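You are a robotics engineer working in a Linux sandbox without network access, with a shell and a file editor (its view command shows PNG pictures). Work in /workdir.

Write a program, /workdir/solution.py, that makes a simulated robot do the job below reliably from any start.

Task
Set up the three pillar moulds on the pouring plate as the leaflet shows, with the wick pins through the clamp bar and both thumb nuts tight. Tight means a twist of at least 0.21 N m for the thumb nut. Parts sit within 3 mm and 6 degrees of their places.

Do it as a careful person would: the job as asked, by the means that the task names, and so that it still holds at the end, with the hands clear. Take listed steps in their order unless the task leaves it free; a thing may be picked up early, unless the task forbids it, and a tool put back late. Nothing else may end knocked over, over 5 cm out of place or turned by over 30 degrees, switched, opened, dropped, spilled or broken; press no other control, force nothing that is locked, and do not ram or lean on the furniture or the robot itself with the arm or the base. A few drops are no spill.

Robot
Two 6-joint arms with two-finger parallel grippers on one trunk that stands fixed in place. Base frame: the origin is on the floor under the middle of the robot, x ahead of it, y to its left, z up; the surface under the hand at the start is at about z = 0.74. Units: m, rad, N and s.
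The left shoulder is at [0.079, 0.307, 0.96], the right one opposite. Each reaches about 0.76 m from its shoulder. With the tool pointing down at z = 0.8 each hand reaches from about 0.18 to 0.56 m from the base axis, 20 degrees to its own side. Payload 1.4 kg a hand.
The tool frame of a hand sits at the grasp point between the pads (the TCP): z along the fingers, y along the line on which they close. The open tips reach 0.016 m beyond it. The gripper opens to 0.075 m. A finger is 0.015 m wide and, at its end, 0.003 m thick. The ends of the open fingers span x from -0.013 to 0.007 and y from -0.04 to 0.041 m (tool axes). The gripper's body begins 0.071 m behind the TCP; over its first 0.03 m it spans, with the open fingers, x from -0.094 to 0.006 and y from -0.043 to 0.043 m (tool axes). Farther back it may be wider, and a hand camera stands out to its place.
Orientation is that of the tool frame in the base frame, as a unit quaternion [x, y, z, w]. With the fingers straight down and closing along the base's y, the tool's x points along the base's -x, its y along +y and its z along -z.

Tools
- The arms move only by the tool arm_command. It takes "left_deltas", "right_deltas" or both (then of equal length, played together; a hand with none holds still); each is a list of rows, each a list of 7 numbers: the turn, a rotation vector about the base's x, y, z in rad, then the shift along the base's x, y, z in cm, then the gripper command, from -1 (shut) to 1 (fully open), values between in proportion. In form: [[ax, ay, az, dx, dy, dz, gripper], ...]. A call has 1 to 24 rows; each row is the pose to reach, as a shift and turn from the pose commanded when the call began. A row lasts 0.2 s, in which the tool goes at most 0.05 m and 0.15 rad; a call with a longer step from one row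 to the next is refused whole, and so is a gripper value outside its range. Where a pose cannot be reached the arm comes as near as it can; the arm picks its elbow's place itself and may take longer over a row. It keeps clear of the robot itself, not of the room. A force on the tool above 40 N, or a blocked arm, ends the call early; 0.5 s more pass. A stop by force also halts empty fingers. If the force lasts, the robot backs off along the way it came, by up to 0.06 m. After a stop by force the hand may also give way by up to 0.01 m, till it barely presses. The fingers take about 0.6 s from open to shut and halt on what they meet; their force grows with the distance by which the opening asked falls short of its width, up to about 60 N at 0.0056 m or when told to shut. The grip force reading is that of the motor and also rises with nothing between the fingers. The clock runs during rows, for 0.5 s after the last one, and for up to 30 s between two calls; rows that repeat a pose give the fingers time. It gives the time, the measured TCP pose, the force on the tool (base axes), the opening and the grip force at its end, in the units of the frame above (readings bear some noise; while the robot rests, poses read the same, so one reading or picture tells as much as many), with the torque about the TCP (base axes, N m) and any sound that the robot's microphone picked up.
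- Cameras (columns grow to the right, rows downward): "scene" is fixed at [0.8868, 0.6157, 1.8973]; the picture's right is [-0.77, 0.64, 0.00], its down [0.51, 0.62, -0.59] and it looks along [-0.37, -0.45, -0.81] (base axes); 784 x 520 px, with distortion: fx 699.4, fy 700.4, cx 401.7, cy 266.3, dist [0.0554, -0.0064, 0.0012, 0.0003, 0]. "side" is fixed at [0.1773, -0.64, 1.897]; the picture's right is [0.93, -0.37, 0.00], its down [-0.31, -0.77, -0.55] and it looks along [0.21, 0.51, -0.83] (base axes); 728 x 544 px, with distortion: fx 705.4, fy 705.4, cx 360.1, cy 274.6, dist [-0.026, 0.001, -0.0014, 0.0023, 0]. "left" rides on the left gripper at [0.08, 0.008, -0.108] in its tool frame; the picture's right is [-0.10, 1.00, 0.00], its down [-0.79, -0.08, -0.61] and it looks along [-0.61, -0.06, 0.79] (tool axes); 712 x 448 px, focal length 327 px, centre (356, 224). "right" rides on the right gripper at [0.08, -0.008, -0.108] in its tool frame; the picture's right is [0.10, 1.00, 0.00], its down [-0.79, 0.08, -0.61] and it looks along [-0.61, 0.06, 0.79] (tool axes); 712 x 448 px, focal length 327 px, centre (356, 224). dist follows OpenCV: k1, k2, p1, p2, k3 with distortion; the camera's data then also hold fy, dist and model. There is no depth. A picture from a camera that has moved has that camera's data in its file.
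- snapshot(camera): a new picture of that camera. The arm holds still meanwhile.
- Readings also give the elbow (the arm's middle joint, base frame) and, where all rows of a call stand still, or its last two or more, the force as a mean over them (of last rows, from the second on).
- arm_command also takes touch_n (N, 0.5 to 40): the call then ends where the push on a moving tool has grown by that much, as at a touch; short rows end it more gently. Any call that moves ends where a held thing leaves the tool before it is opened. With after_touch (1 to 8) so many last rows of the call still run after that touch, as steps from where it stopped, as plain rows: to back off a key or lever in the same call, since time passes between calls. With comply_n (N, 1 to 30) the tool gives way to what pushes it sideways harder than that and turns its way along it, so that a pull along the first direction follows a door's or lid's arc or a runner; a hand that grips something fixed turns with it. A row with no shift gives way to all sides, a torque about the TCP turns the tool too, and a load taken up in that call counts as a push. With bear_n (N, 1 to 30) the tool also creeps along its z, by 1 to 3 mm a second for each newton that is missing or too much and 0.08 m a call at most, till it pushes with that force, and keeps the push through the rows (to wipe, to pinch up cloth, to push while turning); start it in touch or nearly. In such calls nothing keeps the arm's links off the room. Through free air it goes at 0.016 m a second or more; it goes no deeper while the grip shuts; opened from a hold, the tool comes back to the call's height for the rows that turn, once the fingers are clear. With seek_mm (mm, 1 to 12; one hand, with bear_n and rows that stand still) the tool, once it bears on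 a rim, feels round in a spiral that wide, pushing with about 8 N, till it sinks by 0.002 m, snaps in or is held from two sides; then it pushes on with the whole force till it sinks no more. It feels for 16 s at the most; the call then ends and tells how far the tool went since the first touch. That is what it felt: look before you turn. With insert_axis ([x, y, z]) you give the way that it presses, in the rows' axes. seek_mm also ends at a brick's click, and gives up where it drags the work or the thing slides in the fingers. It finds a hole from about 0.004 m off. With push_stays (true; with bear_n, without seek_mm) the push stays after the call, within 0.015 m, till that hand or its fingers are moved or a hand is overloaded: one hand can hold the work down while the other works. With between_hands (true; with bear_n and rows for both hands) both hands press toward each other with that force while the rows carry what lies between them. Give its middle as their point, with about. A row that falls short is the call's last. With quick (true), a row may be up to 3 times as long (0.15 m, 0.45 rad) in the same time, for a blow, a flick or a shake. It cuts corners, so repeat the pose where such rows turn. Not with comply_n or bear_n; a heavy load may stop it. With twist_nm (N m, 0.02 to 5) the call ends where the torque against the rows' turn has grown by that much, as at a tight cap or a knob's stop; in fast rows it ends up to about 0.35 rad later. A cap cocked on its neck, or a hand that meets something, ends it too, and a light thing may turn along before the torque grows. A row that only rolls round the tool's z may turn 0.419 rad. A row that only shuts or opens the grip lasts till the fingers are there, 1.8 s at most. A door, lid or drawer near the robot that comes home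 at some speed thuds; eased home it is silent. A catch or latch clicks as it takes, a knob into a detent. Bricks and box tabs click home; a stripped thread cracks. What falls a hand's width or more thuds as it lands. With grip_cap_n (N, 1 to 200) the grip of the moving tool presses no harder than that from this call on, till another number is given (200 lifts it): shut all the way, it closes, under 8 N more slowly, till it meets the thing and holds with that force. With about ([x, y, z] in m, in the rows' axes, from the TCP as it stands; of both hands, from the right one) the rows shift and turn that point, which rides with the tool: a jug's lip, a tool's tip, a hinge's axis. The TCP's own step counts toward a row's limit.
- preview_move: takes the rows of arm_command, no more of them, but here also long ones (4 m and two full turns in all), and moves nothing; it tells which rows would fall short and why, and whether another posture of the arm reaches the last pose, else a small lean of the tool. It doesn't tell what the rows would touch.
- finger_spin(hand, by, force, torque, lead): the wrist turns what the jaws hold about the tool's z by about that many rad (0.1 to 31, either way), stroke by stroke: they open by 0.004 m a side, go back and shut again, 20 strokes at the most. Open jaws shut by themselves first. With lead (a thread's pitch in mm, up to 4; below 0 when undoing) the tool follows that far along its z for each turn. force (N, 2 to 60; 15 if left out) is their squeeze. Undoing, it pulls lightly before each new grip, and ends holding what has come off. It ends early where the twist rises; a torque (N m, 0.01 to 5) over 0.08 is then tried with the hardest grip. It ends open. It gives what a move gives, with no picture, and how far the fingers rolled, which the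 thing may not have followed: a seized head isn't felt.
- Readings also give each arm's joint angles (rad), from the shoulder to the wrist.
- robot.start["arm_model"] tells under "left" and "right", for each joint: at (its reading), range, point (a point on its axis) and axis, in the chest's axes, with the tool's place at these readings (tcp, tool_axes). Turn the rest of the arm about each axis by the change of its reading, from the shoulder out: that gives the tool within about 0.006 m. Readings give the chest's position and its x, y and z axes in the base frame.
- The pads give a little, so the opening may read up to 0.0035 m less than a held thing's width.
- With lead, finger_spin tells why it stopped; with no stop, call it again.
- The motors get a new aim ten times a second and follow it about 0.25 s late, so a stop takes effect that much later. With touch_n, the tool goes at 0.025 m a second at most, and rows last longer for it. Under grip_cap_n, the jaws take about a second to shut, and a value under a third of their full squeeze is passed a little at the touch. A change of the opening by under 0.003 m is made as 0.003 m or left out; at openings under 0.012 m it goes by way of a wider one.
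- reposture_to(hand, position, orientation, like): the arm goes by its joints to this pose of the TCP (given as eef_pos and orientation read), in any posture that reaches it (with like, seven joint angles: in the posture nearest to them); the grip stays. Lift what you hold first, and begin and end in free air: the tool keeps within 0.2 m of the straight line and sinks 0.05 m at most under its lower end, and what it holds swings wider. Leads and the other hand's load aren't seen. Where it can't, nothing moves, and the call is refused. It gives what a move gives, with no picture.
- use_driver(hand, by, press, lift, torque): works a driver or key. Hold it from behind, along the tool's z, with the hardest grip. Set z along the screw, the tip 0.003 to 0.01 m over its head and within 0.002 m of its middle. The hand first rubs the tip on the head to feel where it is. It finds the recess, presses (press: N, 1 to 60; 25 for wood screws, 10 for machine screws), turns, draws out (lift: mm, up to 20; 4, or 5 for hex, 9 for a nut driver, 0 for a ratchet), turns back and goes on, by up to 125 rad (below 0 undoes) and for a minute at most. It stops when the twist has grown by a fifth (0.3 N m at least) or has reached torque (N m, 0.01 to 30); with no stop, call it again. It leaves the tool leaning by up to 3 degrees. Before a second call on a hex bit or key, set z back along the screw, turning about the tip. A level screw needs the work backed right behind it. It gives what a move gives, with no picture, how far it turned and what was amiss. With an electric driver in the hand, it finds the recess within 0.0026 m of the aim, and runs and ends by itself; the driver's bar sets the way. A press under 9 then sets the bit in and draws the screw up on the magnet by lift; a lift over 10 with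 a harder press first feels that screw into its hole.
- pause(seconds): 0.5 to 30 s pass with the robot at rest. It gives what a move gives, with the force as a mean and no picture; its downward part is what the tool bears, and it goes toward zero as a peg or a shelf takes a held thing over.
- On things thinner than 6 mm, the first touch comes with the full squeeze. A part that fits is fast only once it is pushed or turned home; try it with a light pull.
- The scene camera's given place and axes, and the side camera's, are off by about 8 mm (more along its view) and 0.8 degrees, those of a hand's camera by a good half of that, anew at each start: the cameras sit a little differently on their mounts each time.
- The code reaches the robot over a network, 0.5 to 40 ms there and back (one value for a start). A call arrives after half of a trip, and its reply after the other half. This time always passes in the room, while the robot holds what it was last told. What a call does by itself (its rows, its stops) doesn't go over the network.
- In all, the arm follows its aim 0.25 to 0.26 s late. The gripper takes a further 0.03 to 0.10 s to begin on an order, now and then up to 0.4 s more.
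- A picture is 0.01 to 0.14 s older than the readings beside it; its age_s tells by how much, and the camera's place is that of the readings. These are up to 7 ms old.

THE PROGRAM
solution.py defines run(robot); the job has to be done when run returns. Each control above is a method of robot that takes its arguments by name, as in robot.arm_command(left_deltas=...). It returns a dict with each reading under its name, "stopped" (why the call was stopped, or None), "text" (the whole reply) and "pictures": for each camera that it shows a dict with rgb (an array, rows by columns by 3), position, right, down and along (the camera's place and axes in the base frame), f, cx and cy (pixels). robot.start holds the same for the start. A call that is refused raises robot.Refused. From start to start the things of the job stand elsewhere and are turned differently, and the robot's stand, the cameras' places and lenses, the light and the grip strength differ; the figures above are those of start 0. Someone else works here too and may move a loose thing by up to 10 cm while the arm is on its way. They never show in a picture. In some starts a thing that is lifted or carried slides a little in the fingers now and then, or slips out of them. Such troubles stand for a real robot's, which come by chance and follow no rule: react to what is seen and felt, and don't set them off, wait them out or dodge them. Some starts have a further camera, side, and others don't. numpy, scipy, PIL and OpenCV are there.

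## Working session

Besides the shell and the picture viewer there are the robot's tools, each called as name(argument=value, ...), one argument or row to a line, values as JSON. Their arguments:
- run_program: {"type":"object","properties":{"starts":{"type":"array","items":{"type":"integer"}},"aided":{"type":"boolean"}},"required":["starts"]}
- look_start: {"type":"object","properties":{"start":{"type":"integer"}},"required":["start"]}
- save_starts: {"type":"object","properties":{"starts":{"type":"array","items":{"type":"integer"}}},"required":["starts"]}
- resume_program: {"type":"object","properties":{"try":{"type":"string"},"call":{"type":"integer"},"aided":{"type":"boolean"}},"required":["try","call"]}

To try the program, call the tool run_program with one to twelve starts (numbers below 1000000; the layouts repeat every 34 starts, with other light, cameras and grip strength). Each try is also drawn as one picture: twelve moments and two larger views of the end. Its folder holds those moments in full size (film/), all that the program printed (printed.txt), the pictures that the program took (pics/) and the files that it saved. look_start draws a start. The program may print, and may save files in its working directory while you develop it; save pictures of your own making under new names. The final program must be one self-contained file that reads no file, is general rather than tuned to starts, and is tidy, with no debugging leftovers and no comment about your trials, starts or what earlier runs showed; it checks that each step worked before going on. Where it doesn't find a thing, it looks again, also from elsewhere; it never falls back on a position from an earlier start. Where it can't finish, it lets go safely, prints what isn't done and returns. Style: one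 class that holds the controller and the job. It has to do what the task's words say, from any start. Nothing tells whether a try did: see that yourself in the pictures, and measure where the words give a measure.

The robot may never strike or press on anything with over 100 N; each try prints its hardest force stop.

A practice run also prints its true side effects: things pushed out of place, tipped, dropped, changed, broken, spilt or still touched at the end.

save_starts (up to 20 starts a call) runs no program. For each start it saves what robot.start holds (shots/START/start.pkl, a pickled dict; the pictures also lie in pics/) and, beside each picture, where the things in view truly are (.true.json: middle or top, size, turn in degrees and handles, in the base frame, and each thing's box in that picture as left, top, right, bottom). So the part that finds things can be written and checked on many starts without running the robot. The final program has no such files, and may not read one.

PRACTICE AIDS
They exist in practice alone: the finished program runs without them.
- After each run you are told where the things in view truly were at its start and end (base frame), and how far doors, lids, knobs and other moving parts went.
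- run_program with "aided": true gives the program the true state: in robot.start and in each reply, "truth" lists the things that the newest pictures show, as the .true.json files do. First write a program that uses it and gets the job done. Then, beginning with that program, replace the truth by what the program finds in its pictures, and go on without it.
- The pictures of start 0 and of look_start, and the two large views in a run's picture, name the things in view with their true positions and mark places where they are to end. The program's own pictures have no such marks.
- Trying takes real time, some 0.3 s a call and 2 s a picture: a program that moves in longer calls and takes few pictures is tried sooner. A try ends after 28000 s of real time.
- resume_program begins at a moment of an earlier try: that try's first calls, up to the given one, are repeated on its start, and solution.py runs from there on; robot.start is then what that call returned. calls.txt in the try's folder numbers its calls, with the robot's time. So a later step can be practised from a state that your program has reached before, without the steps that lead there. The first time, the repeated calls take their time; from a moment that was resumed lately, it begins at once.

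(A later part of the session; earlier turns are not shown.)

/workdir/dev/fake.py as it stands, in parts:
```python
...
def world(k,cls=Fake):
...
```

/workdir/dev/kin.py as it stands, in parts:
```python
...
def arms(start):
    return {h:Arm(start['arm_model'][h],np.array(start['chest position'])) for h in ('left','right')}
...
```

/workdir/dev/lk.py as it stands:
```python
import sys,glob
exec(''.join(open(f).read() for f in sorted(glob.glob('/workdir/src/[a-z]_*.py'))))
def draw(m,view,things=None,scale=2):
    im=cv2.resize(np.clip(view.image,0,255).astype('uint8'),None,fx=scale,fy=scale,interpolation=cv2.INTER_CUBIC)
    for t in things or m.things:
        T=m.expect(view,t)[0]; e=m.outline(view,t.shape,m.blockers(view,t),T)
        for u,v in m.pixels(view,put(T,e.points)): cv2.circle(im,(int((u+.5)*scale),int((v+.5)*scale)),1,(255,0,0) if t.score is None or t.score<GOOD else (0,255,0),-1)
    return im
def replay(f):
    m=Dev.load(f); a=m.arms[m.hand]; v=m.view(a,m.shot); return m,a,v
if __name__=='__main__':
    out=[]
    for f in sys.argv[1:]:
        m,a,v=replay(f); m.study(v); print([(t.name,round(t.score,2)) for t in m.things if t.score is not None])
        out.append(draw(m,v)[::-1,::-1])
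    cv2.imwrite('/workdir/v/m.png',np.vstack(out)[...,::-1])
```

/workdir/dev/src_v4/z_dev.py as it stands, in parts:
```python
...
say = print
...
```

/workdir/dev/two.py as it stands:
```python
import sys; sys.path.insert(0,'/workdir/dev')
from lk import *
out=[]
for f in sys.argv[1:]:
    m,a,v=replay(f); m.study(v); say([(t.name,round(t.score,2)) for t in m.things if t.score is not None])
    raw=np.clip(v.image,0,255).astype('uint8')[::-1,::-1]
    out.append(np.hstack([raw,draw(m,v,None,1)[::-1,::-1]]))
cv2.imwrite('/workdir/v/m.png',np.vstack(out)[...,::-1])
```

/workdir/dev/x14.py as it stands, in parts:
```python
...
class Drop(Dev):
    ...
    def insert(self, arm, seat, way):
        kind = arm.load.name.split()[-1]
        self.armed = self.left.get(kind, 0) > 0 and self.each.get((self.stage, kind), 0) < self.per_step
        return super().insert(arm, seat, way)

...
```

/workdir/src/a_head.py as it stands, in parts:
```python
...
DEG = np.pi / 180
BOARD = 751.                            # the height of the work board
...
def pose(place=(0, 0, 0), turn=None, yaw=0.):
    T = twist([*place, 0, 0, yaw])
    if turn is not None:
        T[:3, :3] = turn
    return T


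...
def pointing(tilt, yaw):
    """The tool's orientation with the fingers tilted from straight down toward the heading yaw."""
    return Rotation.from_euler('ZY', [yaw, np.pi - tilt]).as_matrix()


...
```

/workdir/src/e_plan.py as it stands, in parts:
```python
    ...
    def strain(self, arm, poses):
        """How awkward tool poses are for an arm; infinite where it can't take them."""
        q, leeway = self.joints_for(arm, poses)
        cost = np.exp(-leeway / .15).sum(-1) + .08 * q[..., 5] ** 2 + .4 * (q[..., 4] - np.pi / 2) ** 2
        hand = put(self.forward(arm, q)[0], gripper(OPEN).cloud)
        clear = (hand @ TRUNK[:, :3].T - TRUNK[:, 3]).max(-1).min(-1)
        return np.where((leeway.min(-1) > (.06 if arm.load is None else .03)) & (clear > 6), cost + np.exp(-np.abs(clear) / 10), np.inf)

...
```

run_program(
  starts=[12,30,13,19,20,26,3,9,22,4,11,29],
  aided=true,
)

```text
start 12: the program ran to its end; ended at 128 s after 51 calls; force stops 0; side effects: none; picture: runs/047_start12/film.png
truly, at the start (base frame, m): pouring plate middle [0.41, 0.125, 0.822], turned -91.0 degrees; hexagon seal middle [0.355, 0.356, 0.761], turned -91.0 degrees; wick pin middle [0.456, 0.444, 0.805], turned -91.0 degrees; hexagon mould tube middle [0.246, -0.102, 0.793], turned -91.0 degrees; round seal middle [0.255, 0.357, 0.761], turned -91.0 degrees; wick pin middle [0.356, 0.446, 0.805], turned -91.0 degrees; round mould tube middle [0.446, -0.106, 0.793], turned -91.0 degrees; square seal middle [0.455, 0.354, 0.761], turned -91.0 degrees; wick pin middle [0.256, 0.447, 0.805], turned -91.0 degrees; square mould tube middle [0.346, -0.104, 0.793], turned -91.0 degrees; clamp bar middle [0.307, 0.099, 0.757], turned 91.0 degrees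; nylon collar middle [0.245, -0.192, 0.755], turned -91.0 degrees; nylon collar middle [0.31, -0.194, 0.755], turned -91.0 degrees; thumb nut middle [0.38, -0.195, 0.758], turned -91.0 degrees; thumb nut middle [0.45, -0.196, 0.758], turned -91.0 degrees; lavender pane middle [0.503, 0.62, 0.807], turned -90.0 degrees
truly, at the end (base frame, m): pouring plate middle [0.41, 0.125, 0.822], turned -91.0 degrees; hexagon seal middle [0.396, 0.189, 0.777], turned -143.0 degrees; wick pin middle [0.456, 0.444, 0.805], turned -91.0 degrees; hexagon mould tube middle [0.246, -0.102, 0.793], turned -91.0 degrees; round seal middle [0.255, 0.357, 0.761], turned -91.0 degrees; wick pin middle [0.356, 0.446, 0.805], turned -91.0 degrees; round mould tube middle [0.446, -0.106, 0.793], turned -91.0 degrees; square seal middle [0.455, 0.354, 0.761], turned -91.0 degrees; wick pin middle [0.256, 0.447, 0.805], turned -91.0 degrees; square mould tube middle [0.346, -0.104, 0.793], turned -91.0 degrees; clamp bar middle [0.307, 0.099, 0.757], turned 91.0 degrees; nylon collar middle [0.245, -0.192, 0.755], turned -91.0 degrees; nylon collar middle [0.31, -0.194, 0.755], turned -91.0 degrees; thumb nut middle [0.38, -0.195, 0.758], turned -91.0 degrees; thumb nut middle [0.45, -0.196, 0.758], turned -91.0 degrees; pillar mould work board middle [0.35, 0.126, 0.745], turned -91.0 degrees
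12 {'seal': 3, 'pin': 6}
DROP 42 hexagon seal f=0.81 at [-60. -20.  46.] -> [-64. -15.  26.] tilt 0 BAD
TROUBLE 51

start 30: the program ran to its end; ended at 196 s after 105 calls; force stops 0; side effects: none; picture: runs/047_start30/film.png
truly, at the start (base frame, m): pouring plate middle [0.413, 0.254, 0.822], turned -91.0 degrees; hexagon seal middle [0.358, 0.485, 0.761], turned -91.0 degrees; wick pin middle [0.461, 0.573, 0.805], turned -91.0 degrees; hexagon mould tube middle [0.247, 0.028, 0.793], turned -91.0 degrees; round seal middle [0.258, 0.488, 0.761], turned -91.0 degrees; wick pin middle [0.361, 0.575, 0.805], turned -91.0 degrees; round mould tube middle [0.447, 0.023, 0.793], turned -91.0 degrees; square seal middle [0.458, 0.483, 0.761], turned -91.0 degrees; wick pin middle [0.261, 0.578, 0.805], turned -91.0 degrees; square mould tube middle [0.347, 0.026, 0.793], turned -91.0 degrees; clamp bar middle [0.263, 0.258, 0.757], turned -91.0 degrees; nylon collar middle [0.244, -0.062, 0.755], turned -91.0 degrees; nylon collar middle [0.309, -0.063, 0.755], turned -91.0 degrees; thumb nut middle [0.379, -0.065, 0.758], turned -91.0 degrees; thumb nut middle [0.449, -0.067, 0.758], turned -91.0 degrees; pillar mould work board middle [0.353, 0.256, 0.745], turned -91.0 degrees
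truly, at the end (base frame, m): pouring plate middle [0.413, 0.254, 0.822], turned -91.0 degrees; hexagon seal middle [0.415, 0.332, 0.774], turned 148.0 degrees; wick pin middle [0.461, 0.573, 0.805], turned -91.0 degrees; hexagon mould tube middle [0.247, 0.028, 0.793], turned -91.0 degrees; round seal middle [0.391, 0.262, 0.777], turned -141.0 degrees; wick pin middle [0.361, 0.575, 0.805], turned -91.0 degrees; round mould tube middle [0.447, 0.023, 0.793], turned -91.0 degrees; square seal middle [0.458, 0.483, 0.761], turned -91.0 degrees; wick pin middle [0.261, 0.578, 0.805], turned -91.0 degrees; square mould tube middle [0.347, 0.026, 0.793], turned -91.0 degrees; clamp bar middle [0.263, 0.258, 0.757], turned -91.0 degrees; nylon collar middle [0.244, -0.062, 0.755], turned -91.0 degrees; nylon collar middle [0.309, -0.063, 0.755], turned -91.0 degrees; thumb nut middle [0.379, -0.065, 0.758], turned -91.0 degrees; thumb nut middle [0.449, -0.067, 0.758], turned -91.0 degrees; pillar mould work board middle [0.353, 0.256, 0.745], turned -91.0 degrees
30 {'seal': 3, 'pin': 6}
DROP 39 hexagon seal f=0.35 at [-197.  -95.   60.] -> [-201.  -91.   10.] tilt 0 
TROUBLE 40 the hexagon seal slipped out of the fingers
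DROP 53 hexagon seal f=0.31 at [-205.  -86.   68.] -> [-185. -102.   10.] tilt 0 
TROUBLE 54 the hexagon seal slipped out of the fingers
DROP 97 round seal f=0.86 at [ -6. -23.  45.] -> [ -8. -22.  26.] tilt 0 BAD
TROUBLE 105

start 13: the program ran to its end; ended at 204 s after 113 calls; force stops 0; side effects: none; picture: runs/047_start13/film.png
truly, at the start (base frame, m): pouring plate middle [0.408, 0.23, 0.822], turned -90.0 degrees; hexagon seal middle [0.348, 0.46, 0.761], turned -90.0 degrees; wick pin middle [0.448, 0.55, 0.805], turned -90.0 degrees; hexagon mould tube middle [0.248, 0.0, 0.793], turned -90.0 degrees; round seal middle [0.248, 0.46, 0.761], turned -90.0 degrees; wick pin middle [0.348, 0.55, 0.805], turned -90.0 degrees; round mould tube middle [0.448, 0.0, 0.793], turned -90.0 degrees; square seal middle [0.448, 0.46, 0.761], turned -90.0 degrees; wick pin middle [0.248, 0.55, 0.805], turned -90.0 degrees; square mould tube middle [0.348, 0.0, 0.793], turned -90.0 degrees; clamp bar middle [0.258, 0.23, 0.757], turned -90.0 degrees; nylon collar middle [0.248, -0.09, 0.755], turned -90.0 degrees; nylon collar middle [0.313, -0.09, 0.755], turned -90.0 degrees; thumb nut middle [0.383, -0.09, 0.758], turned -90.0 degrees; thumb nut middle [0.453, -0.09, 0.758], turned -90.0 degrees; pillar mould work board middle [0.348, 0.23, 0.745], turned -90.0 degrees
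truly, at the end (base frame, m): pouring plate middle [0.408, 0.23, 0.822], turned -90.0 degrees; hexagon seal middle [0.408, 0.308, 0.773], turned -150.0 degrees; wick pin middle [0.302, 0.32, 0.764], turned 83.0 degrees; hexagon mould tube middle [0.248, 0.0, 0.793], turned -90.0 degrees; round seal middle [0.409, 0.23, 0.773], turned -96.0 degrees; wick pin middle [0.348, 0.55, 0.805], turned -90.0 degrees; round mould tube middle [0.448, 0.0, 0.793], turned -90.0 degrees; square seal middle [0.408, 0.152, 0.773], turned -91.0 degrees; wick pin middle [0.248, 0.55, 0.805], turned -90.0 degrees; square mould tube middle [0.348, 0.0, 0.793], turned -90.0 degrees; clamp bar middle [0.258, 0.23, 0.757], turned -90.0 degrees; nylon collar middle [0.248, -0.09, 0.755], turned -90.0 degrees; nylon collar middle [0.313, -0.09, 0.755], turned -90.0 degrees; thumb nut middle [0.383, -0.09, 0.758], turned -90.0 degrees; thumb nut middle [0.453, -0.09, 0.758], turned -90.0 degrees; pillar mould work board middle [0.348, 0.23, 0.745], turned -90.0 degrees
13 {'pin': 6}
DROP 105 wick pin f=0.80 at [-78. -29.  67.] -> [ -90. -106.   13.] tilt 89 BAD
TROUBLE 113

start 19: the program ran to its end; ended at 212 s after 112 calls; force stops 0; side effects: none; picture: runs/047_start19/film.png
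truly, at the start (base frame, m): pouring plate middle [0.5, 0.187, 0.822], turned -88.0 degrees; hexagon seal middle [0.432, 0.415, 0.761], turned -88.0 degrees; wick pin middle [0.529, 0.508, 0.805], turned -88.0 degrees; hexagon mould tube middle [0.347, -0.048, 0.793], turned -88.0 degrees; round seal middle [0.332, 0.412, 0.761], turned -88.0 degrees; wick pin middle [0.429, 0.505, 0.805], turned -88.0 degrees; round mould tube middle [0.547, -0.041, 0.793], turned -88.0 degrees; square seal middle [0.532, 0.419, 0.761], turned -88.0 degrees; wick pin middle [0.329, 0.502, 0.805], turned -88.0 degrees; square mould tube middle [0.447, -0.045, 0.793], turned -88.0 degrees; clamp bar middle [0.371, 0.149, 0.757], turned -92.0 degrees; nylon collar middle [0.35, -0.138, 0.755], turned -88.0 degrees; nylon collar middle [0.415, -0.136, 0.755], turned -88.0 degrees; thumb nut middle [0.485, -0.133, 0.758], turned -88.0 degrees; thumb nut middle [0.555, -0.131, 0.758], turned -88.0 degrees; pillar mould work board middle [0.44, 0.185, 0.745], turned -88.0 degrees
truly, at the end (base frame, m): pouring plate middle [0.5, 0.187, 0.822], turned -88.0 degrees; hexagon seal middle [0.497, 0.266, 0.773], turned -148.0 degrees; wick pin middle [0.367, 0.269, 0.766], turned -79.0 degrees; hexagon mould tube middle [0.347, -0.048, 0.793], turned -88.0 degrees; round seal middle [0.499, 0.188, 0.773], turned -74.0 degrees; wick pin middle [0.429, 0.505, 0.805], turned -88.0 degrees; round mould tube middle [0.547, -0.041, 0.793], turned -88.0 degrees; square seal middle [0.502, 0.11, 0.773], turned -88.0 degrees; wick pin middle [0.329, 0.502, 0.805], turned -88.0 degrees; square mould tube middle [0.447, -0.045, 0.793], turned -88.0 degrees; clamp bar middle [0.371, 0.149,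 0.757], turned -92.0 degrees; nylon collar middle [0.35, -0.138, 0.755], turned -88.0 degrees; nylon collar middle [0.415, -0.136, 0.755], turned -88.0 degrees; thumb nut middle [0.485, -0.133, 0.758], turned -88.0 degrees; thumb nut middle [0.555, -0.131, 0.758], turned -88.0 degrees; pillar mould work board middle [0.44, 0.185, 0.745], turned -88.0 degrees
19 {'pin': 6}
DROP 104 wick pin f=0.79 at [-84. -36.  68.] -> [ -86. -130.   15.] tilt 87 BAD
TROUBLE 112

start 20: the program ran to its end; ended at 695 s after 344 calls; force stops 0; side effects: none; picture: runs/047_start20/film.png
truly, at the start (base frame, m): pouring plate middle [0.465, 0.139, 0.822], turned -92.0 degrees; hexagon seal middle [0.412, 0.371, 0.761], turned -92.0 degrees; wick pin middle [0.515, 0.458, 0.805], turned -92.0 degrees; hexagon mould tube middle [0.297, -0.085, 0.793], turned -92.0 degrees; round seal middle [0.312, 0.374, 0.761], turned -92.0 degrees; wick pin middle [0.415, 0.461, 0.805], turned -92.0 degrees; round mould tube middle [0.497, -0.092, 0.793], turned -92.0 degrees; square seal middle [0.512, 0.368, 0.761], turned -92.0 degrees; wick pin middle [0.315, 0.464, 0.805], turned -92.0 degrees; square mould tube middle [0.397, -0.089, 0.793], turned -92.0 degrees; clamp bar middle [0.315, 0.144, 0.757], turned -92.0 degrees; nylon collar middle [0.294, -0.175, 0.755], turned -92.0 degrees; nylon collar middle [0.359, -0.178, 0.755], turned -92.0 degrees; thumb nut middle [0.429, -0.18, 0.758], turned -92.0 degrees; thumb nut middle [0.499, -0.182, 0.758], turned -92.0 degrees; lavender pane middle [0.553, 0.62, 0.807], turned -90.0 degrees
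truly, at the end (base frame, m): pouring plate middle [0.465, 0.139, 0.822], turned -92.0 degrees; hexagon seal middle [0.467, 0.217, 0.773], turned -152.0 degrees; wick pin middle [0.468, 0.218, 0.829], turned 169.0 degrees; hexagon mould tube middle [0.425, -0.038, 0.774], turned -103.0 degrees; round seal middle [0.465, 0.139, 0.773], turned 165.0 degrees; wick pin middle [0.464, 0.14, 0.829], turned -124.0 degrees; round mould tube middle [0.498, -0.093, 0.793], turned -90.0 degrees; square seal middle [0.462, 0.061, 0.773], turned -92.0 degrees; wick pin middle [0.463, 0.062, 0.829], turned -173.0 degrees; square mould tube middle [0.429, -0.092, 0.797], turned -97.0 degrees; clamp bar middle [0.315, 0.144, 0.757], turned -92.0 degrees; nylon collar middle [0.294, -0.175, 0.755], turned -92.0 degrees; nylon collar middle [0.359, -0.178, 0.755], turned -92.0 degrees; thumb nut middle [0.429, -0.18, 0.758], turned -92.0 degrees; thumb nut middle [0.499, -0.182, 0.758], turned -92.0 degrees; pillar mould work board middle [0.405, 0.141, 0.745], turned -92.0 degrees
20 {'tube': 6}
DROP 176 hexagon tube f=0.33 at [ 201. -139.  103.] -> [ 207. -119.   42.] tilt 0 
TROUBLE 177 the hexagon tube slipped out of the fingers
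TROUBLE 250 something has been moved
DROP 333 hexagon tube f=0.34 at [ 175. -107.  102.] -> [179. -31.  23.] tilt 90 BAD
TROUBLE 344

start 26: the program ran to its end; ended at 323 s after 198 calls; force stops 0; side effects: none; picture: runs/047_start26/film.png
truly, at the start (base frame, m): pouring plate middle [0.511, 0.182, 0.822], turned -90.0 degrees; hexagon seal middle [0.451, 0.412, 0.761], turned -90.0 degrees; wick pin middle [0.551, 0.502, 0.805], turned -90.0 degrees; hexagon mould tube middle [0.351, -0.048, 0.793], turned -90.0 degrees; round seal middle [0.351, 0.412, 0.761], turned -90.0 degrees; wick pin middle [0.451, 0.502, 0.805], turned -90.0 degrees; round mould tube middle [0.551, -0.048, 0.793], turned -90.0 degrees; square seal middle [0.551, 0.412, 0.761], turned -90.0 degrees; wick pin middle [0.351, 0.502, 0.805], turned -90.0 degrees; square mould tube middle [0.451, -0.048, 0.793], turned -90.0 degrees; clamp bar middle [0.368, 0.23, 0.757], turned 59.0 degrees; nylon collar middle [0.351, -0.138, 0.755], turned -90.0 degrees; nylon collar middle [0.416, -0.138, 0.755], turned -90.0 degrees; thumb nut middle [0.486, -0.138, 0.758], turned -90.0 degrees; thumb nut middle [0.556, -0.138, 0.758], turned -90.0 degrees; pillar mould work board middle [0.451, 0.182, 0.745], turned -90.0 degrees
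truly, at the end (base frame, m): pouring plate middle [0.511, 0.182, 0.822], turned -90.0 degrees; hexagon seal middle [0.512, 0.26, 0.773], turned -150.0 degrees; wick pin middle [0.512, 0.26, 0.829], turned -80.0 degrees; hexagon mould tube middle [0.368, 0.174, 0.783], turned -129.0 degrees; round seal middle [0.511, 0.182, 0.773], turned 166.0 degrees; wick pin middle [0.511, 0.182, 0.829], turned -123.0 degrees; round mould tube middle [0.551, -0.048, 0.793], turned -90.0 degrees; square seal middle [0.511, 0.104, 0.773], turned -90.0 degrees; wick pin middle [0.511, 0.104, 0.829], turned -160.0 degrees; square mould tube middle [0.451, -0.048, 0.793], turned -90.0 degrees; clamp bar middle [0.368, 0.231, 0.757], turned 59.0 degrees; nylon collar middle [0.351, -0.138, 0.755], turned -90.0 degrees; nylon collar middle [0.416, -0.138, 0.755], turned -90.0 degrees; thumb nut middle [0.486, -0.138, 0.758], turned -90.0 degrees; thumb nut middle [0.556, -0.138, 0.758], turned -90.0 degrees; pillar mould work board middle [0.451, 0.182, 0.745], turned -90.0 degrees
26 {'tube': 6}
TROUBLE 32 the hexagon seal is not where it was
DROP 190 hexagon tube f=0.71 at [ -3. -35. 172.] -> [   9. -143.   32.] tilt 78 BAD
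TROUBLE 198

start 3: the program ran to its end; ended at 313 s after 193 calls; force stops 0; side effects: none; picture: runs/047_start3/film.png
truly, at the start (base frame, m): pouring plate middle [0.417, 0.254, 0.822], turned -92.0 degrees; hexagon seal middle [0.364, 0.485, 0.761], turned -92.0 degrees; wick pin middle [0.467, 0.572, 0.805], turned -92.0 degrees; hexagon mould tube middle [0.249, 0.029, 0.793], turned -92.0 degrees; round seal middle [0.264, 0.489, 0.761], turned -92.0 degrees; wick pin middle [0.367, 0.575, 0.805], turned -92.0 degrees; round mould tube middle [0.449, 0.022, 0.793], turned -92.0 degrees; square seal middle [0.464, 0.482, 0.761], turned -92.0 degrees; wick pin middle [0.267, 0.579, 0.805], turned -92.0 degrees; square mould tube middle [0.349, 0.026, 0.793], turned -92.0 degrees; clamp bar middle [0.267, 0.259, 0.757], turned -92.0 degrees; nylon collar middle [0.246, -0.061, 0.755], turned -92.0 degrees; nylon collar middle [0.311, -0.063, 0.755], turned -92.0 degrees; thumb nut middle [0.381, -0.065, 0.758], turned -92.0 degrees; thumb nut middle [0.451, -0.068, 0.758], turned -92.0 degrees; pillar mould work board middle [0.357, 0.256, 0.745], turned -92.0 degrees
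truly, at the end (base frame, m): pouring plate middle [0.417, 0.254, 0.822], turned -92.0 degrees; hexagon seal middle [0.419, 0.332, 0.773], turned -152.0 degrees; wick pin middle [0.473, 0.346, 0.771], turned -34.0 degrees; hexagon mould tube middle [0.332, 0.403, 0.774], turned 136.0 degrees; round seal middle [0.417, 0.254, 0.773], turned -95.0 degrees; wick pin middle [0.417, 0.253, 0.829], turned -134.0 degrees; round mould tube middle [0.449, 0.022, 0.793], turned -92.0 degrees; square seal middle [0.414, 0.176, 0.773], turned -92.0 degrees; wick pin middle [0.414, 0.176, 0.829], turned -117.0 degrees; square mould tube middle [0.349, 0.026, 0.793], turned -92.0 degrees; clamp bar middle [0.266, 0.259, 0.757], turned -92.0 degrees; nylon collar middle [0.246, -0.061, 0.755], turned -92.0 degrees; nylon collar middle [0.311, -0.063, 0.755], turned -92.0 degrees; thumb nut middle [0.381, -0.065, 0.758], turned -92.0 degrees; thumb nut middle [0.451, -0.068, 0.758], turned -92.0 degrees; pillar mould work board middle [0.357, 0.256, 0.745], turned -92.0 degrees
3 {'tube': 6}
DROP 185 hexagon tube f=0.68 at [-54. -85. 108.] -> [-147.  -90.   24.] tilt 90 BAD
TROUBLE 193

start 9: the program ran to its end; ended at 446 s after 271 calls; force stops 0; side effects: none; picture: runs/047_start9/film.png
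truly, at the start (base frame, m): pouring plate middle [0.456, 0.097, 0.822], turned -88.0 degrees; hexagon seal middle [0.388, 0.325, 0.761], turned -88.0 degrees; wick pin middle [0.485, 0.418, 0.805], turned -88.0 degrees; hexagon mould tube middle [0.303, -0.138, 0.793], turned -88.0 degrees; round seal middle [0.288, 0.322, 0.761], turned -88.0 degrees; wick pin middle [0.385, 0.415, 0.805], turned -88.0 degrees; round mould tube middle [0.503, -0.132, 0.793], turned -88.0 degrees; square seal middle [0.488, 0.328, 0.761], turned -88.0 degrees; wick pin middle [0.286, 0.412, 0.805], turned -88.0 degrees; square mould tube middle [0.403, -0.135, 0.793], turned -88.0 degrees; clamp bar middle [0.306, 0.092, 0.757], turned -88.0 degrees; nylon collar middle [0.306, -0.228, 0.755], turned -88.0 degrees; nylon collar middle [0.371, -0.226, 0.755], turned -88.0 degrees; thumb nut middle [0.441, -0.224, 0.758], turned -88.0 degrees; thumb nut middle [0.511, -0.221, 0.758], turned -88.0 degrees; lavender pane middle [0.553, 0.62, 0.807], turned -90.0 degrees
truly, at the end (base frame, m): pouring plate middle [0.456, 0.097, 0.822], turned -88.0 degrees; hexagon seal middle [0.453, 0.175, 0.773], turned -148.0 degrees; wick pin middle [0.453, 0.176, 0.829], turned -143.0 degrees; hexagon mould tube middle [0.453, 0.175, 0.817], turned -89.0 degrees; round seal middle [0.456, 0.098, 0.773], turned -70.0 degrees; wick pin middle [0.456, 0.097, 0.829], turned 154.0 degrees; round mould tube middle [0.374, 0.13, 0.776], turned 159.0 degrees; square seal middle [0.458, 0.019, 0.773], turned -89.0 degrees; wick pin middle [0.458, 0.019, 0.829], turned -167.0 degrees; square mould tube middle [0.403, -0.135, 0.793], turned -88.0 degrees; clamp bar middle [0.304, 0.092, 0.757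], turned -88.0 degrees; nylon collar middle [0.306, -0.228, 0.755], turned -88.0 degrees; nylon collar middle [0.371, -0.226, 0.755], turned -88.0 degrees; thumb nut middle [0.441, -0.224, 0.758], turned -88.0 degrees; thumb nut middle [0.511, -0.221, 0.758], turned -88.0 degrees; pillar mould work board middle [0.396, 0.095, 0.745], turned -88.0 degrees
9 {'tube': 6}
DROP 192 hexagon tube f=0.59 at [-11. -99.  81.] -> [  -8. -101.   42.] tilt 0 
TROUBLE 193 the hexagon tube slipped out of the fingers
DROP 205 hexagon tube f=0.57 at [-77. -75. 132.] -> [-79. -70.  43.] tilt 0 
TROUBLE 206 the hexagon tube slipped out of the fingers
DROP 244 round tube f=0.43 at [182. -53. 108.] -> [183. -57.  42.] tilt 0 
TROUBLE 245 the round tube slipped out of the fingers
DROP 263 round tube f=0.58 at [ 47. -99. 103.] -> [-40. -93.  25.] tilt 90 BAD
TROUBLE 271

start 22: the program ran to its end; ended at 649 s after 394 calls; force stops 0; side effects: none; picture: runs/047_start22/film.png
truly, at the start (base frame, m): pouring plate middle [0.458, 0.139, 0.822], turned -90.0 degrees; hexagon seal middle [0.4, 0.37, 0.761], turned -90.0 degrees; wick pin middle [0.501, 0.459, 0.805], turned -90.0 degrees; hexagon mould tube middle [0.296, -0.089, 0.793], turned -90.0 degrees; round seal middle [0.3, 0.371, 0.761], turned -90.0 degrees; wick pin middle [0.401, 0.46, 0.805], turned -90.0 degrees; round mould tube middle [0.496, -0.091, 0.793], turned -90.0 degrees; square seal middle [0.5, 0.369, 0.761], turned -90.0 degrees; wick pin middle [0.301, 0.461, 0.805], turned -90.0 degrees; square mould tube middle [0.396, -0.09, 0.793], turned -90.0 degrees; clamp bar middle [0.308, 0.14, 0.757], turned -90.0 degrees; nylon collar middle [0.296, -0.179, 0.755], turned -90.0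 degrees; nylon collar middle [0.361, -0.18, 0.755], turned -90.0 degrees; thumb nut middle [0.431, -0.18, 0.758], turned -90.0 degrees; thumb nut middle [0.501, -0.181, 0.758], turned -90.0 degrees; lavender pane middle [0.553, 0.62, 0.807], turned -90.0 degrees
truly, at the end (base frame, m): pouring plate middle [0.458, 0.139, 0.822], turned -90.0 degrees; hexagon seal middle [0.459, 0.218, 0.773], turned -150.0 degrees; wick pin middle [0.459, 0.218, 0.829], turned 151.0 degrees; hexagon mould tube middle [0.46, 0.218, 0.817], turned -91.0 degrees; round seal middle [0.458, 0.14, 0.773], turned 179.0 degrees; wick pin middle [0.457, 0.14, 0.829], turned -138.0 degrees; round mould tube middle [0.457, 0.14, 0.817], turned -72.0 degrees; square seal middle [0.458, 0.062, 0.773], turned -90.0 degrees; wick pin middle [0.458, 0.062, 0.829], turned -160.0 degrees; square mould tube middle [0.458, 0.062, 0.817], turned -1.0 degrees; clamp bar middle [0.458, 0.139, 0.866], turned -90.0 degrees; nylon collar middle [0.454, -0.006, 0.876], turned -45.0 degrees; nylon collar middle [0.459, 0.269, 0.876], turned 150.0 degrees; thumb nut middle [0.431, -0.18, 0.758], turned -90.0 degrees; thumb nut middle [0.501, -0.181, 0.758], turned -90.0 degrees; pillar mould work board middle [0.398, 0.14, 0.745], turned -90.0 degrees
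22 {'collar': 4, 'nut': 4}
DROP 299 collar f=0.61 at [-109. -105.   29.] -> [-140. -106.    4.] tilt 0 
TROUBLE 300 the collar slipped out of the fingers
DROP 317 collar f=0.67 at [-182.  -32.  146.] -> [-179.  -31.    4.] tilt 0 
TROUBLE 318 the collar slipped out of the fingers
DROP 358 collar f=0.87 at [150.  -3. 164.] -> [205. -31.   4.] tilt 0 
TROUBLE 359 the collar slipped out of the fingers
DROP 383 collar f=0.82 at [150.  -4. 164.] -> [145.  -2. 125.] tilt 0 BAD
TROUBLE 394

start 4: the program ran to its end; ended at 427 s after 249 calls; force stops 0; side effects: none; picture: runs/047_start4/film.png
truly, at the start (base frame, m): pouring plate middle [0.504, 0.202, 0.822], turned -90.0 degrees; hexagon seal middle [0.443, 0.432, 0.761], turned -90.0 degrees; wick pin middle [0.543, 0.522, 0.805], turned -90.0 degrees; hexagon mould tube middle [0.345, -0.028, 0.793], turned -90.0 degrees; round seal middle [0.343, 0.432, 0.761], turned -90.0 degrees; wick pin middle [0.443, 0.522, 0.805], turned -90.0 degrees; round mould tube middle [0.545, -0.028, 0.793], turned -90.0 degrees; square seal middle [0.543, 0.432, 0.761], turned -90.0 degrees; wick pin middle [0.343, 0.522, 0.805], turned -90.0 degrees; square mould tube middle [0.445, -0.028, 0.793], turned -90.0 degrees; clamp bar middle [0.354, 0.202, 0.757], turned -90.0 degrees; nylon collar middle [0.345, -0.118, 0.755], turned -90.0 degrees; nylon collar middle [0.41, -0.118, 0.755], turned -90.0 degrees; thumb nut middle [0.48, -0.118, 0.758], turned -90.0 degrees; thumb nut middle [0.55, -0.118, 0.758], turned -90.0 degrees; pillar mould work board middle [0.444, 0.202, 0.745], turned -90.0 degrees
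truly, at the end (base frame, m): pouring plate middle [0.504, 0.202, 0.822], turned -90.0 degrees; hexagon seal middle [0.504, 0.28, 0.773], turned -151.0 degrees; wick pin middle [0.504, 0.28, 0.829], turned -91.0 degrees; hexagon mould tube middle [0.345, -0.028, 0.793], turned -90.0 degrees; round seal middle [0.504, 0.203, 0.773], turned -65.0 degrees; wick pin middle [0.504, 0.203, 0.829], turned -143.0 degrees; round mould tube middle [0.546, -0.027, 0.793], turned -87.0 degrees; square seal middle [0.505, 0.124, 0.773], turned -90.0 degrees; wick pin middle [0.504, 0.125, 0.829], turned -167.0 degrees; square mould tube middle [0.445, -0.028, 0.793], turned -90.0 degrees; clamp bar middle [0.354, 0.202, 0.757], turned -90.0 degrees; nylon collar middle [0.345, -0.118, 0.755], turned -90.0 degrees; nylon collar middle [0.41, -0.118, 0.755], turned -90.0 degrees; thumb nut middle [0.48, -0.118, 0.758], turned -90.0 degrees; thumb nut middle [0.55, -0.118, 0.758], turned -90.0 degrees; pillar mould work board middle [0.444, 0.202, 0.745], turned -90.0 degrees
4 {'collar': 4, 'nut': 4}
TROUBLE 200 the grip on the hexagon tube failed
TROUBLE 208 the grip on the hexagon tube failed
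TROUBLE 217 the grip on the hexagon tube failed
TROUBLE 227 the grip on the hexagon tube failed
TROUBLE 236 the grip on the hexagon tube failed
TROUBLE 246 the grip on the hexagon tube failed
FAILED hexagon tube at the hexagon pocket the grip on the hexagon tube failed

start 11: the program ran to its end; ended at 453 s after 266 calls; force stops 0; side effects: none; picture: runs/047_start11/film.png
truly, at the start (base frame, m): pouring plate middle [0.413, 0.242, 0.822], turned -92.0 degrees; hexagon seal middle [0.36, 0.474, 0.761], turned -92.0 degrees; wick pin middle [0.463, 0.56, 0.805], turned -92.0 degrees; hexagon mould tube middle [0.245, 0.017, 0.793], turned -92.0 degrees; round seal middle [0.261, 0.477, 0.761], turned -92.0 degrees; wick pin middle [0.363, 0.564, 0.805], turned -92.0 degrees; round mould tube middle [0.445, 0.011, 0.793], turned -92.0 degrees; square seal middle [0.46, 0.47, 0.761], turned -92.0 degrees; wick pin middle [0.264, 0.567, 0.805], turned -92.0 degrees; square mould tube middle [0.345, 0.014, 0.793], turned -92.0 degrees; clamp bar middle [0.263, 0.247, 0.757], turned -92.0 degrees; nylon collar middle [0.242, -0.073, 0.755], turned -92.0 degrees; nylon collar middle [0.307, -0.075, 0.755], turned -92.0 degrees; thumb nut middle [0.377, -0.077, 0.758], turned -92.0 degrees; thumb nut middle [0.447, -0.08, 0.758], turned -92.0 degrees; pillar mould work board middle [0.353, 0.244, 0.745], turned -92.0 degrees
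truly, at the end (base frame, m): pouring plate middle [0.413, 0.242, 0.822], turned -92.0 degrees; hexagon seal middle [0.415, 0.32, 0.773], turned -152.0 degrees; wick pin middle [0.415, 0.32, 0.829], turned 171.0 degrees; hexagon mould tube middle [0.416, 0.32, 0.817], turned -93.0 degrees; round seal middle [0.412, 0.242, 0.773], turned -96.0 degrees; wick pin middle [0.413, 0.242, 0.829], turned -142.0 degrees; round mould tube middle [0.403, -0.036, 0.784], turned -55.0 degrees; square seal middle [0.41, 0.164, 0.773], turned -92.0 degrees; wick pin middle [0.411, 0.165, 0.829], turned -110.0 degrees; square mould tube middle [0.345, 0.014, 0.793], turned -92.0 degrees; clamp bar middle [0.263, 0.247, 0.757], turned -92.0 degrees; nylon collar middle [0.242, -0.073, 0.755], turned -92.0 degrees; nylon collar middle [0.307, -0.075, 0.755], turned -92.0 degrees; thumb nut middle [0.377, -0.078, 0.758], turned -92.0 degrees; thumb nut middle [0.447, -0.08, 0.758], turned -92.0 degrees; pillar mould work board middle [0.353, 0.244, 0.745], turned -92.0 degrees
11 {'bar': 2, 'collar': 4, 'nut': 4}
TROUBLE 204 the round tube slipped out of the fingers
TROUBLE 265 no round tube is to be seen
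TROUBLE 265 no round tube is to be seen
TROUBLE 265 no round tube is to be seen
TROUBLE 265 no round tube is to be seen
TROUBLE 265 no round tube is to be seen
FAILED round tube at the round pocket no round tube is to be seen

start 29: the program ran to its end; ended at 429 s after 266 calls; force stops 0; side effects: none; picture: runs/047_start29/film.png
truly, at the start (base frame, m): pouring plate middle [0.411, 0.192, 0.822], turned -91.0 degrees; hexagon seal middle [0.356, 0.424, 0.761], turned -91.0 degrees; wick pin middle [0.458, 0.511, 0.805], turned -91.0 degrees; hexagon mould tube middle [0.246, -0.034, 0.793], turned -91.0 degrees; round seal middle [0.256, 0.426, 0.761], turned -91.0 degrees; wick pin middle [0.358, 0.514, 0.805], turned -91.0 degrees; round mould tube middle [0.446, -0.038, 0.793], turned -91.0 degrees; square seal middle [0.456, 0.421, 0.761], turned -91.0 degrees; wick pin middle [0.258, 0.516, 0.805], turned -91.0 degrees; square mould tube middle [0.346, -0.036, 0.793], turned -91.0 degrees; clamp bar middle [0.261, 0.196, 0.757], turned -91.0 degrees; nylon collar middle [0.244, -0.124, 0.755], turned -91.0 degrees; nylon collar middle [0.309, -0.126, 0.755], turned -91.0 degrees; thumb nut middle [0.379, -0.127, 0.758], turned -91.0 degrees; thumb nut middle [0.449, -0.129, 0.758], turned -91.0 degrees; pillar mould work board middle [0.351, 0.194, 0.745], turned -91.0 degrees
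truly, at the end (base frame, m): pouring plate middle [0.411, 0.192, 0.822], turned -91.0 degrees; hexagon seal middle [0.412, 0.27, 0.773], turned -152.0 degrees; wick pin middle [0.412, 0.271, 0.829], turned 131.0 degrees; hexagon mould tube middle [0.412, 0.27, 0.817], turned -92.0 degrees; round seal middle [0.411, 0.193, 0.773], turned -142.0 degrees; wick pin middle [0.41, 0.192, 0.829], turned -139.0 degrees; round mould tube middle [0.41, 0.193, 0.817], turned -70.0 degrees; square seal middle [0.409, 0.115, 0.773], turned -92.0 degrees; wick pin middle [0.408, 0.115, 0.829], turned -103.0 degrees; square mould tube middle [0.409, 0.115, 0.817], turned -92.0 degrees; clamp bar middle [0.334, 0.194, 0.757], turned -91.0 degrees; nylon collar middle [0.244, -0.124, 0.755], turned -91.0 degrees; nylon collar middle [0.309, -0.126, 0.755], turned -91.0 degrees; thumb nut middle [0.379, -0.127, 0.758], turned -91.0 degrees; thumb nut middle [0.449, -0.129, 0.758], turned -91.0 degrees; pillar mould work board middle [0.351, 0.194, 0.745], turned -91.0 degrees
29 {'bar': 2, 'collar': 4, 'nut': 4}
DROP 258 clamp bar f=0.98 at [ -1. -48. 156.] -> [ -0. -77.   6.] tilt 180 BAD
TROUBLE 266
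```

```bash
cd /workdir; sed -n '1,/STEP 1/p' runs/047_start4/log.txt | cut -c1-330; sed -n '/STEP 8/,$p' runs/047_start4/log.txt | cut -c1-200 | head -12; grep -o "[hr]tu[0-9.]*" runs/047_start4/log.txt | tr '\n' ' '
```

```text
STEP 0 parts found
  look 3 left t=9.2 [0. 0. 0.] [0. 0. 0.]  0.0 
  finds [('plate', 0.62, [506.0, 195.0]), ('plate', 0.62, [506.0, 195.0]), ('plate', 0.52, [501.0, 195.0]), ('plate', 0.51, [503.0, 196.0])] 5
  look 5 left t=15.3 [-2.  -5.1  0.1] [ 0.5 -0.3  2.4] ppl1.13 0.1 
  finds [('clamp bar', 0.7, [354.0, 201.0]), ('clamp bar', 0.7, [354.0, 201.0]), ('clamp bar', 0.69, [354.0, 202.0]), ('hexagon seal', 0.68, [448.0, 429.0]), ('hexagon seal', 0.68, [448.0, 429.0]), ('clamp bar', 0.57, [355.0, 251.0]), ('clamp bar', 0.56, [355.0, 234.0]), ('clamp bar', 0.56, [355.0, 238.0]), ('clamp bar', 0.52, [
  look 7 left t=23.8 [ 0.6 -6.4 -0.1] [-0.2  0.2  0.5] ppl1.10 0.2 
  finds [('square seal', 0.67, [547.0, 424.0]), ('square seal', 0.67, [547.0, 424.0]), ('hexagon tube', 0.49, [545.0, -32.0])] 15
  look 9 left t=28.6 [-1.3 -1.  -0.3] [ 0.1 -0.  -0.1] ppl1.07 htu0.84 0.1 
  finds [('square tube', 0.7, [442.0, -36.0]), ('square tube', 0.7, [442.0, -36.0]), ('square tube', 0.7, [442.0, -36.0]), ('square tube', 0.54, [538.0, 7.0])] 17
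  look 11 left t=32.2 [ 1.  -1.  -0.4] [0.  0.3 0. ] ppl1.03 htu0.95 stu1.17 0.1 
  finds [('collar', 0.66, [406.0, -127.0])] 18
  look 13 left t=36.8 [-2.   0.5 -1.2] [-0.2  0.   0.3] ppl1.12 hse1.02 sse1.08 0.2 
  finds [('wick pin', 0.65, [544.0, 512.0])] 19
  look 15 left t=40.6 [0.4 0.9 0.7] [ 0.2 -0.1  0.1] ppl1.16 cba1.19 hse1.05 0.1 
  finds [('wick pin', 0.68, [342.0, 514.0]), ('wick pin', 0.68, [342.0, 514.0]), ('round seal', 0.65, [343.0, 425.0]), ('round seal', 0.65, [343.0, 425.0]), ('collar', 0.55, [342.0, 513.0]), ('collar', 0.54, [342.0, 513.0])] 21
  look 17 left t=46.1 [ 0.1 -0.7  1. ] [ 0.2 -0.3  0.2] ppl1.08 cba1.18 0.1 
  finds [] 22
  look 21 right t=58.7 [-0.8 -1.9 -0.1] [-0.3 -1.  -0.7] ppl1.29 stu1.10 0.3 
  finds [('collar', 0.65, [346.0, -123.0]), ('collar', 0.64, [346.0, -123.0])] 24
  look 23 right t=63.0 [-2.1  1.  -0.8] [0.2 0.1 0.3] ppl1.13 cba1.06 htu0.73 stu1.14 0.4 
  finds [('thumb nut', 0.64, [550.0, -122.0]), ('thumb nut', 0.63, [550.0, -122.0]), ('thumb nut', 0.62, [480.0, -122.0])] 25
  look 27 left t=76.2 [ 0.5 -1.2  0.7] [0.  0.1 0.1] ppl1.09 htu0.91 stu1.17 0.1 
  finds [] 26
  look 29 left t=82.3 [ 0.  -1.2 -0.5] [-0.2  0.   0. ] sse1.07 wpi1.11 0.1 
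  finds [] 26
  look 31 left t=85.0 [ 1.   0.7 -0.1] [-0.1 -0.  -0.1] ppl0.97 hse1.06 sse1.02 wpi1.14 0.1 
  finds [('wick pin', 0.68, [446.0, 516.0])] 27
  look 33 left t=89.9 [0.2 0.7 0.1] [-0.1 -0.2  0.2] ppl1.10 cba1.04 htu0.73 0.2 
  finds [] 28
  look 35 left t=92.8 [-0.2 -0.  -0. ] [-0.1 -0.   0.1] ppl1.15 cba1.14 stu1.16 0.1 
  finds [] 29
  look 37 left t=95.3 [ 0.1  0.1 -0. ] [-0.1 -0.   0.1] ppl1.13 cba1.09 stu1.12 0.1 
  finds [] 29
  look 40 right t=106.3 [ 0.3 -0.  -1.3] [-0.1 -0.1 -0.3] ppl1.16 cba1.12 stu1.00 0.1 
  finds [] 30
  look 43 left t=117.3 [-0.7 -0.1  0.4] [-0.2  0.1  0.2] ppl1.10 cba1.15 htu0.65 stu1.14 0.2 
  finds [] 31
  look 45 left t=120.1 [-0.6 -0.8 -0.2] [ 0. -0.  0.] ppl1.02 cba0.97 0.1 
  finds [] 31
  look 47 left t=123.5 [-1.   0.2  0.1] [-0.   0.  -0.2] ppl1.01 cba1.14 hse1.00 sse0.92 0.2 
  finds [] 32
  look 49 left t=126.8 [-0.1 -0.3 -0.1] [0.1 0.  0.1] ppl1.05 cba1.01 0.1 
  finds [] 32
  look 51 left t=129.9 [ 0.4 -0.1 -0.4] [ 0.2 -0.1  0. ] ppl1.03 cba1.13 rse1.04 0.1 
  finds [] 33
  look 53 left t=133.6 [-0.9 -0.1  0.6] [-0.1 -0.2 -0.1] hse1.02 sse1.03 wpi1.04 wpi1.12 rse1.08 wpi1.06 0.1 
  finds [] 33
  look 55 left t=136.5 [-0.3  0.4 -0.1] [-0.1 -0.1  0.1] hse1.02 sse0.97 wpi1.03 wpi1.13 rse1.03 wpi1.13 0.1 
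  finds [] 34
  look 59 right t=148.9 [-0.1 -0.2  0. ] [-0.3 -0.1 -0.1] ppl1.15 cba1.12 htu0.78 stu1.04 cco1.04 cco1.07 tnu1.00 tnu0.99 0.2 
  finds [] 35
  look 62 right t=156.7 [ 0.4  0.3 -0.4] [-0.1  0.3  0. ] htu0.74 tnu1.04 tnu0.99 0.2 
  finds [] 35
CHECKPOINT stage 1 call 62 t=156.7 cpu=35 clock=03:31:20
STEP 1 plate within reach
STEP 8 hexagon tube at the hexagon pocket
 grasp hexagon tube 1.5 left 40
  look 195 left t=360.1 [0.3 1.3 0.2] [0.1 0.  0.1] htu0.88 stu1.12 cco1.00 tnu0.97 0.2 
  look 197 left t=361.9 [0.5 0.4 0.6] [0.2 0.1 0.2] htu0.91 stu1.06 tnu0.94 tnu0.97 0.2 
  jaws 49.2 34.9
 TROUBLE 200 366.2 RuntimeError('the grip on the hexagon tube failed')
 grasp hexagon tube 1.5 left 40
  look 203 left t=369.6 [-0.8  0.  -0.2] [ 0.1  0.1 -0.1] htu0.89 stu1.10 cco1.01 tnu1.01 0.2 
  look 205 left t=371.4 [-0.   0.2  0.2] [0.1 0.1 0.2] htu0.91 stu1.08 tnu0.94 tnu0.97 0.2 
  jaws 49.2 35.5
 TROUBLE 208 375.7 RuntimeError('the grip on the hexagon tube failed')
 grasp hexagon tube 1.5 left 40
htu0.84 htu0.95 htu0.73 htu0.91 htu0.73 htu0.65 htu0.78 htu0.74 htu0.52 htu0.54 htu0.60 htu0.88 htu0.86 htu0.88 htu0.85 htu0.79 htu0.80 htu0.81 htu0.79 htu0.72 htu0.77 htu0.77 htu0.86 htu0.88 htu0.91 htu0.89 htu0.91 htu0.90 htu0.93 htu0.91 htu0.95 htu0.89 htu0.94 htu0.90 htu0.94 
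```

```bash
cd /workdir; sed -n '/DROP 176/,$p' runs/047_start20/log.txt | grep -v "finds \[\]" | cut -c1-200 | head -24; cat runs/047_start20/truth.txt | head -2 | tr '(' '\n' | grep tube; sed -n '/STEP 9/,$p' runs/047_start11/log.txt | cut -c1-200 | head -12; tail -1 runs/047_start11/truth.txt | tr '(' '\n' | grep tube
```

```text
DROP 176 hexagon tube f=0.33 at [ 201. -139.  103.] -> [ 207. -119.   42.] tilt 0 
  FORGET hexagon tube [361. -19. 891.] 1.0183646858419353
 TROUBLE 177 311.6 RuntimeError('the hexagon tube slipped out of the fingers')
  FORGET square tube [402. -93. 751.] 0.3439596467863233
  look 182 right t=325.2 [ 0.1 -0.4  0.3] [-0.4 -0.3 -0. ] ppl1.19 cba1.12 sse1.04 wpi1.09 wpi1.05 stu0.34 rtu1.04 tnu1.02 0.2 
  finds [('hexagon tube', 0.7, [342.0, -65.0]), ('hexagon tube', 0.7, [342.0, -65.0])] 46
  look 184 right t=328.5 [ 0.  -0.2 -0. ] [-0.1 -0.2 -0.1] ppl1.19 cba1.14 wpi1.07 rtu0.93 htu1.09 0.1 
  look 188 left t=341.6 [ 0.2  0.3 -0.1] [-0.  -0.1  0.2] ppl1.11 cba1.07 sse0.94 rse0.98 hse0.97 wpi1.03 wpi1.00 wpi1.02 htu1.04 0.2 
  look 190 left t=344.9 [ 0.3 -0.5 -0.3] [-0.1 -0.1 -0.1] ppl1.10 cba1.08 hse0.94 wpi0.99 wpi1.03 0.1 
  look 192 left t=348.2 [ 0.3 -0.2 -0.1] [ 0.1 -0.1 -0. ] ppl1.11 cba1.10 0.1 
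  look 194 left t=352.1 [-0.3  0.7 -0.5] [ 0.  -0.   0.1] ppl1.07 sse0.98 rse0.97 hse0.98 wpi0.98 wpi1.01 wpi1.01 0.2 
  look 196 left t=355.1 [ 0.   1.  -0.2] [ 0. -0.  0.] ppl1.08 cba1.09 sse0.92 rse0.98 hse0.92 wpi1.04 wpi0.99 wpi1.00 htu1.01 0.2 
  look 198 left t=358.3 [-0.3  0.7  0.7] [0.1 0.1 0.1] ppl1.05 sse0.97 wpi0.98 wpi0.99 rtu0.97 htu1.06 0.2 
  look 202 right t=370.9 [-0.2  0.2 -0.2] [-0.  0.  0.] ppl1.13 sse1.07 wpi1.00 wpi0.97 rtu0.96 tnu1.03 0.2 
  look 204 right t=374.3 [0.4 0.3 0.2] [ 0.  -0.2  0. ] ppl1.19 cba1.07 rtu0.94 cco1.02 tnu1.08 cco1.08 htu1.03 0.1 
  look 206 right t=377.2 [-0.3  0.2  0. ] [ 0.1 -0.   0. ] ppl1.14 cba1.08 cco1.05 htu1.01 0.1 
  look 209 left t=385.3 [-0.   0.3  0.1] [-0.  0. -0.] ppl1.06 0.1 
  look 213 right t=397.9 [-0.3 -0.2 -0.2] [ 0.1 -0.  -0.1] ppl1.08 cba1.08 sse0.94 rse1.03 wpi0.95 wpi0.92 wpi0.92 htu1.07 0.3 
  look 218 left t=416.3 [-0.3  0.3  0.6] [ 0.1 -0.2  0.1] ppl1.08 cba1.06 sse1.00 wpi0.95 htu1.06 0.2 
  look 220 left t=419.5 [ 0.1 -0.5 -0.6] [-0.2 -0.1 -0.1] ppl1.08 cba1.07 sse0.93 rse0.99 hse1.01 wpi1.03 wpi0.99 0.2 
  look 222 left t=422.7 [-0.3 -0.7 -0.9] [ 0.1 -0.2 -0.1] ppl1.06 cba1.08 sse0.95 rse0.99 hse0.94 wpi0.92 wpi0.95 wpi1.01 0.2 
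  look 225 left t=430.1 [0.3 0.4 0.2] [-0.1  0.1  0.1] ppl1.12 sse1.03 rse1.05 wpi1.02 wpi1.01 wpi0.94 rtu1.01 0.2 
  look 230 right t=444.6 [-0.6  0.2 -0. ] [-0.2  0.2 -0.2] ppl1.04 cba1.08 wpi0.85 rtu1.04 cco1.02 tnu0.98 tnu1.01 cco1.06 htu1.01 0.2 
  look 232 right t=447.5 [ 0.3  1.6 -0.2] [0.2 0.1 0.3] ppl1.01 rtu1.03 cco1.06 tnu1.03 tnu1.06 cco1.03 htu0.98 0.1 
'hexagon tube', [0.336, -0.062, 0.793], 0), 
'round tube', [0.497, -0.092, 0.793], 0), 
'square tube', [0.429, -0.09, 0.797], 39), 
'hexagon tube', [0.336, -0.062, 0.793], 0), 
'round tube', [0.497, -0.092, 0.793], 0), 
'square tube', [0.429, -0.09, 0.797], 39), 
STEP 9 round tube at the round pocket
 grasp round tube 0.5 left 10
  look 198 left t=325.1 [0.1 0.2 0.1] [0.2 0.1 0.1] stu1.06 rtu1.06 cco1.07 tnu1.02 tnu1.02 0.2 
  look 200 left t=326.9 [0.2 0.  0.2] [0.2 0.1 0. ] stu1.04 rtu1.04 tnu1.02 tnu0.93 0.2 
  jaws 48.9 40.3
  FORGET round tube [423.  32. 866.] 1.040776331102389
   ! 204 335.1 stopped in row 7 (left hand): the held thing left the tool; the commanded pose is now the measured one {} [417.  36. 932.] 0.0
 TROUBLE 204 335.1 RuntimeError('the round tube slipped out of the fingers')
  ANCHOR 205
  look 207 left t=337.4 [-1.  -0.4  0.3] [ 0.   0.2 -0.1] ppl1.02 stu1.08 cco1.04 tnu0.58 cco1.07 0.1 
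  finds [] 59
  look 209 left t=340.4 [-0.1 -0.7  0.8] [ 0.1  0.1 -0. ] ppl1.12 cba1.02 wpi0.89 rse1.02 stu1.07 sse0.91 wpi1.01 0.2 
'hexagon tube', [0.416, 0.32, 0.817], 0), 
'round tube', [0.403, -0.036, 0.784], 78), 
'square tube', [0.345, 0.014, 0.793], 0), 
```

```bash
cd /workdir; cat > dev/ws2.py <<'EOF'
import sys; sys.path.insert(0,'/workdir/dev')
from fake import *
m=world(12); a=m.arms['left']; say(a.limits, a.points[0])
for X in (280,340,400,460,520):
    say('X',X,'(rows: tilt, columns: heading -180..165 step 15)')
    for tilt in (-60,-45,-30,-15,15,30,45,60,70):
        P=np.array([pose([X,250,BOARD+45],pointing(tilt*DEG,y*DEG)) for y in range(-180,180,15)])
        c=np.maximum(m.strain(a,P),m.strain(a,P@pose([0,0,-70])))
        say(f'{tilt:4d}',''.join('.' if v==np.inf else str(min(9,int(v))) for v in c))
EOF
python3 dev/ws2.py; python3 dev/two.py runs/047_start4/lk_7.pkl
```

```text
[[-2.58 -1.54  0.4  -1.54  0.03 -2.06]
 [ 3.02  2.06  3.05  1.54  3.11  2.06]] [ 59.9 300.1 919.1]
X 280 (rows: tilt, columns: heading -180..165 step 15)
 -60 .....00..........000....
 -45 .....000.......00000....
 -30 .....000000000000000....
 -15 ....00000000000000001...
  15 ....000000000000000.....
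  30 .....1000.......00......
  45 .......0................
  60 ........................
  70 ........................
X 340 (rows: tilt, columns: heading -180..165 step 15)
 -60 ....00...........0000...
 -45 ...0000.........00000...
 -30 ...0000000....0000000...
 -15 ...00000000000000000....
  15 ....000000000000000.....
  30 .....1000000000000......
  45 ......1000.....00.......
  60 ........0...............
  70 ........1...............
X 400 (rows: tilt, columns: heading -180..165 step 15)
 -60 ...000............001...
 -45 ...0000..........0000...
 -30 ...00000........00000...
 -15 ...00000000000000000....
  15 .....00000000000000.....
  30 .....00000000000001.....
  45 ......000000000001......
  60 .......1000..0001.......
  70 ........00....00........
X 460 (rows: tilt, columns: heading -180..165 step 15)
 -60 ....00............00....
 -45 ...100............001...
 -30 ....000..........0001...
 -15 ....00000......00000....
  15 .....00000000000000.....
  30 .....10000000000000.....
  45 ......000000000000......
  60 .......0000000000.......
  70 .......10001.0001.......
X 520 (rows: tilt, columns: heading -180..165 step 15)
 -60 ....0..............0....
 -45 ....00............00....
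 -30 ....00............00....
 -15 ....000..........000....
  15 .....000000000000001....
  30 ......0000000000001.....
  45 ......000000000000......
  60 .......0000000000.......
  70 .......1000000001.......
  look 7 left t=23.8 [ 0.6 -6.4 -0.1] [-0.2  0.2  0.5] ppl1.10 0.2 
[('plate', np.float64(1.1))]
```

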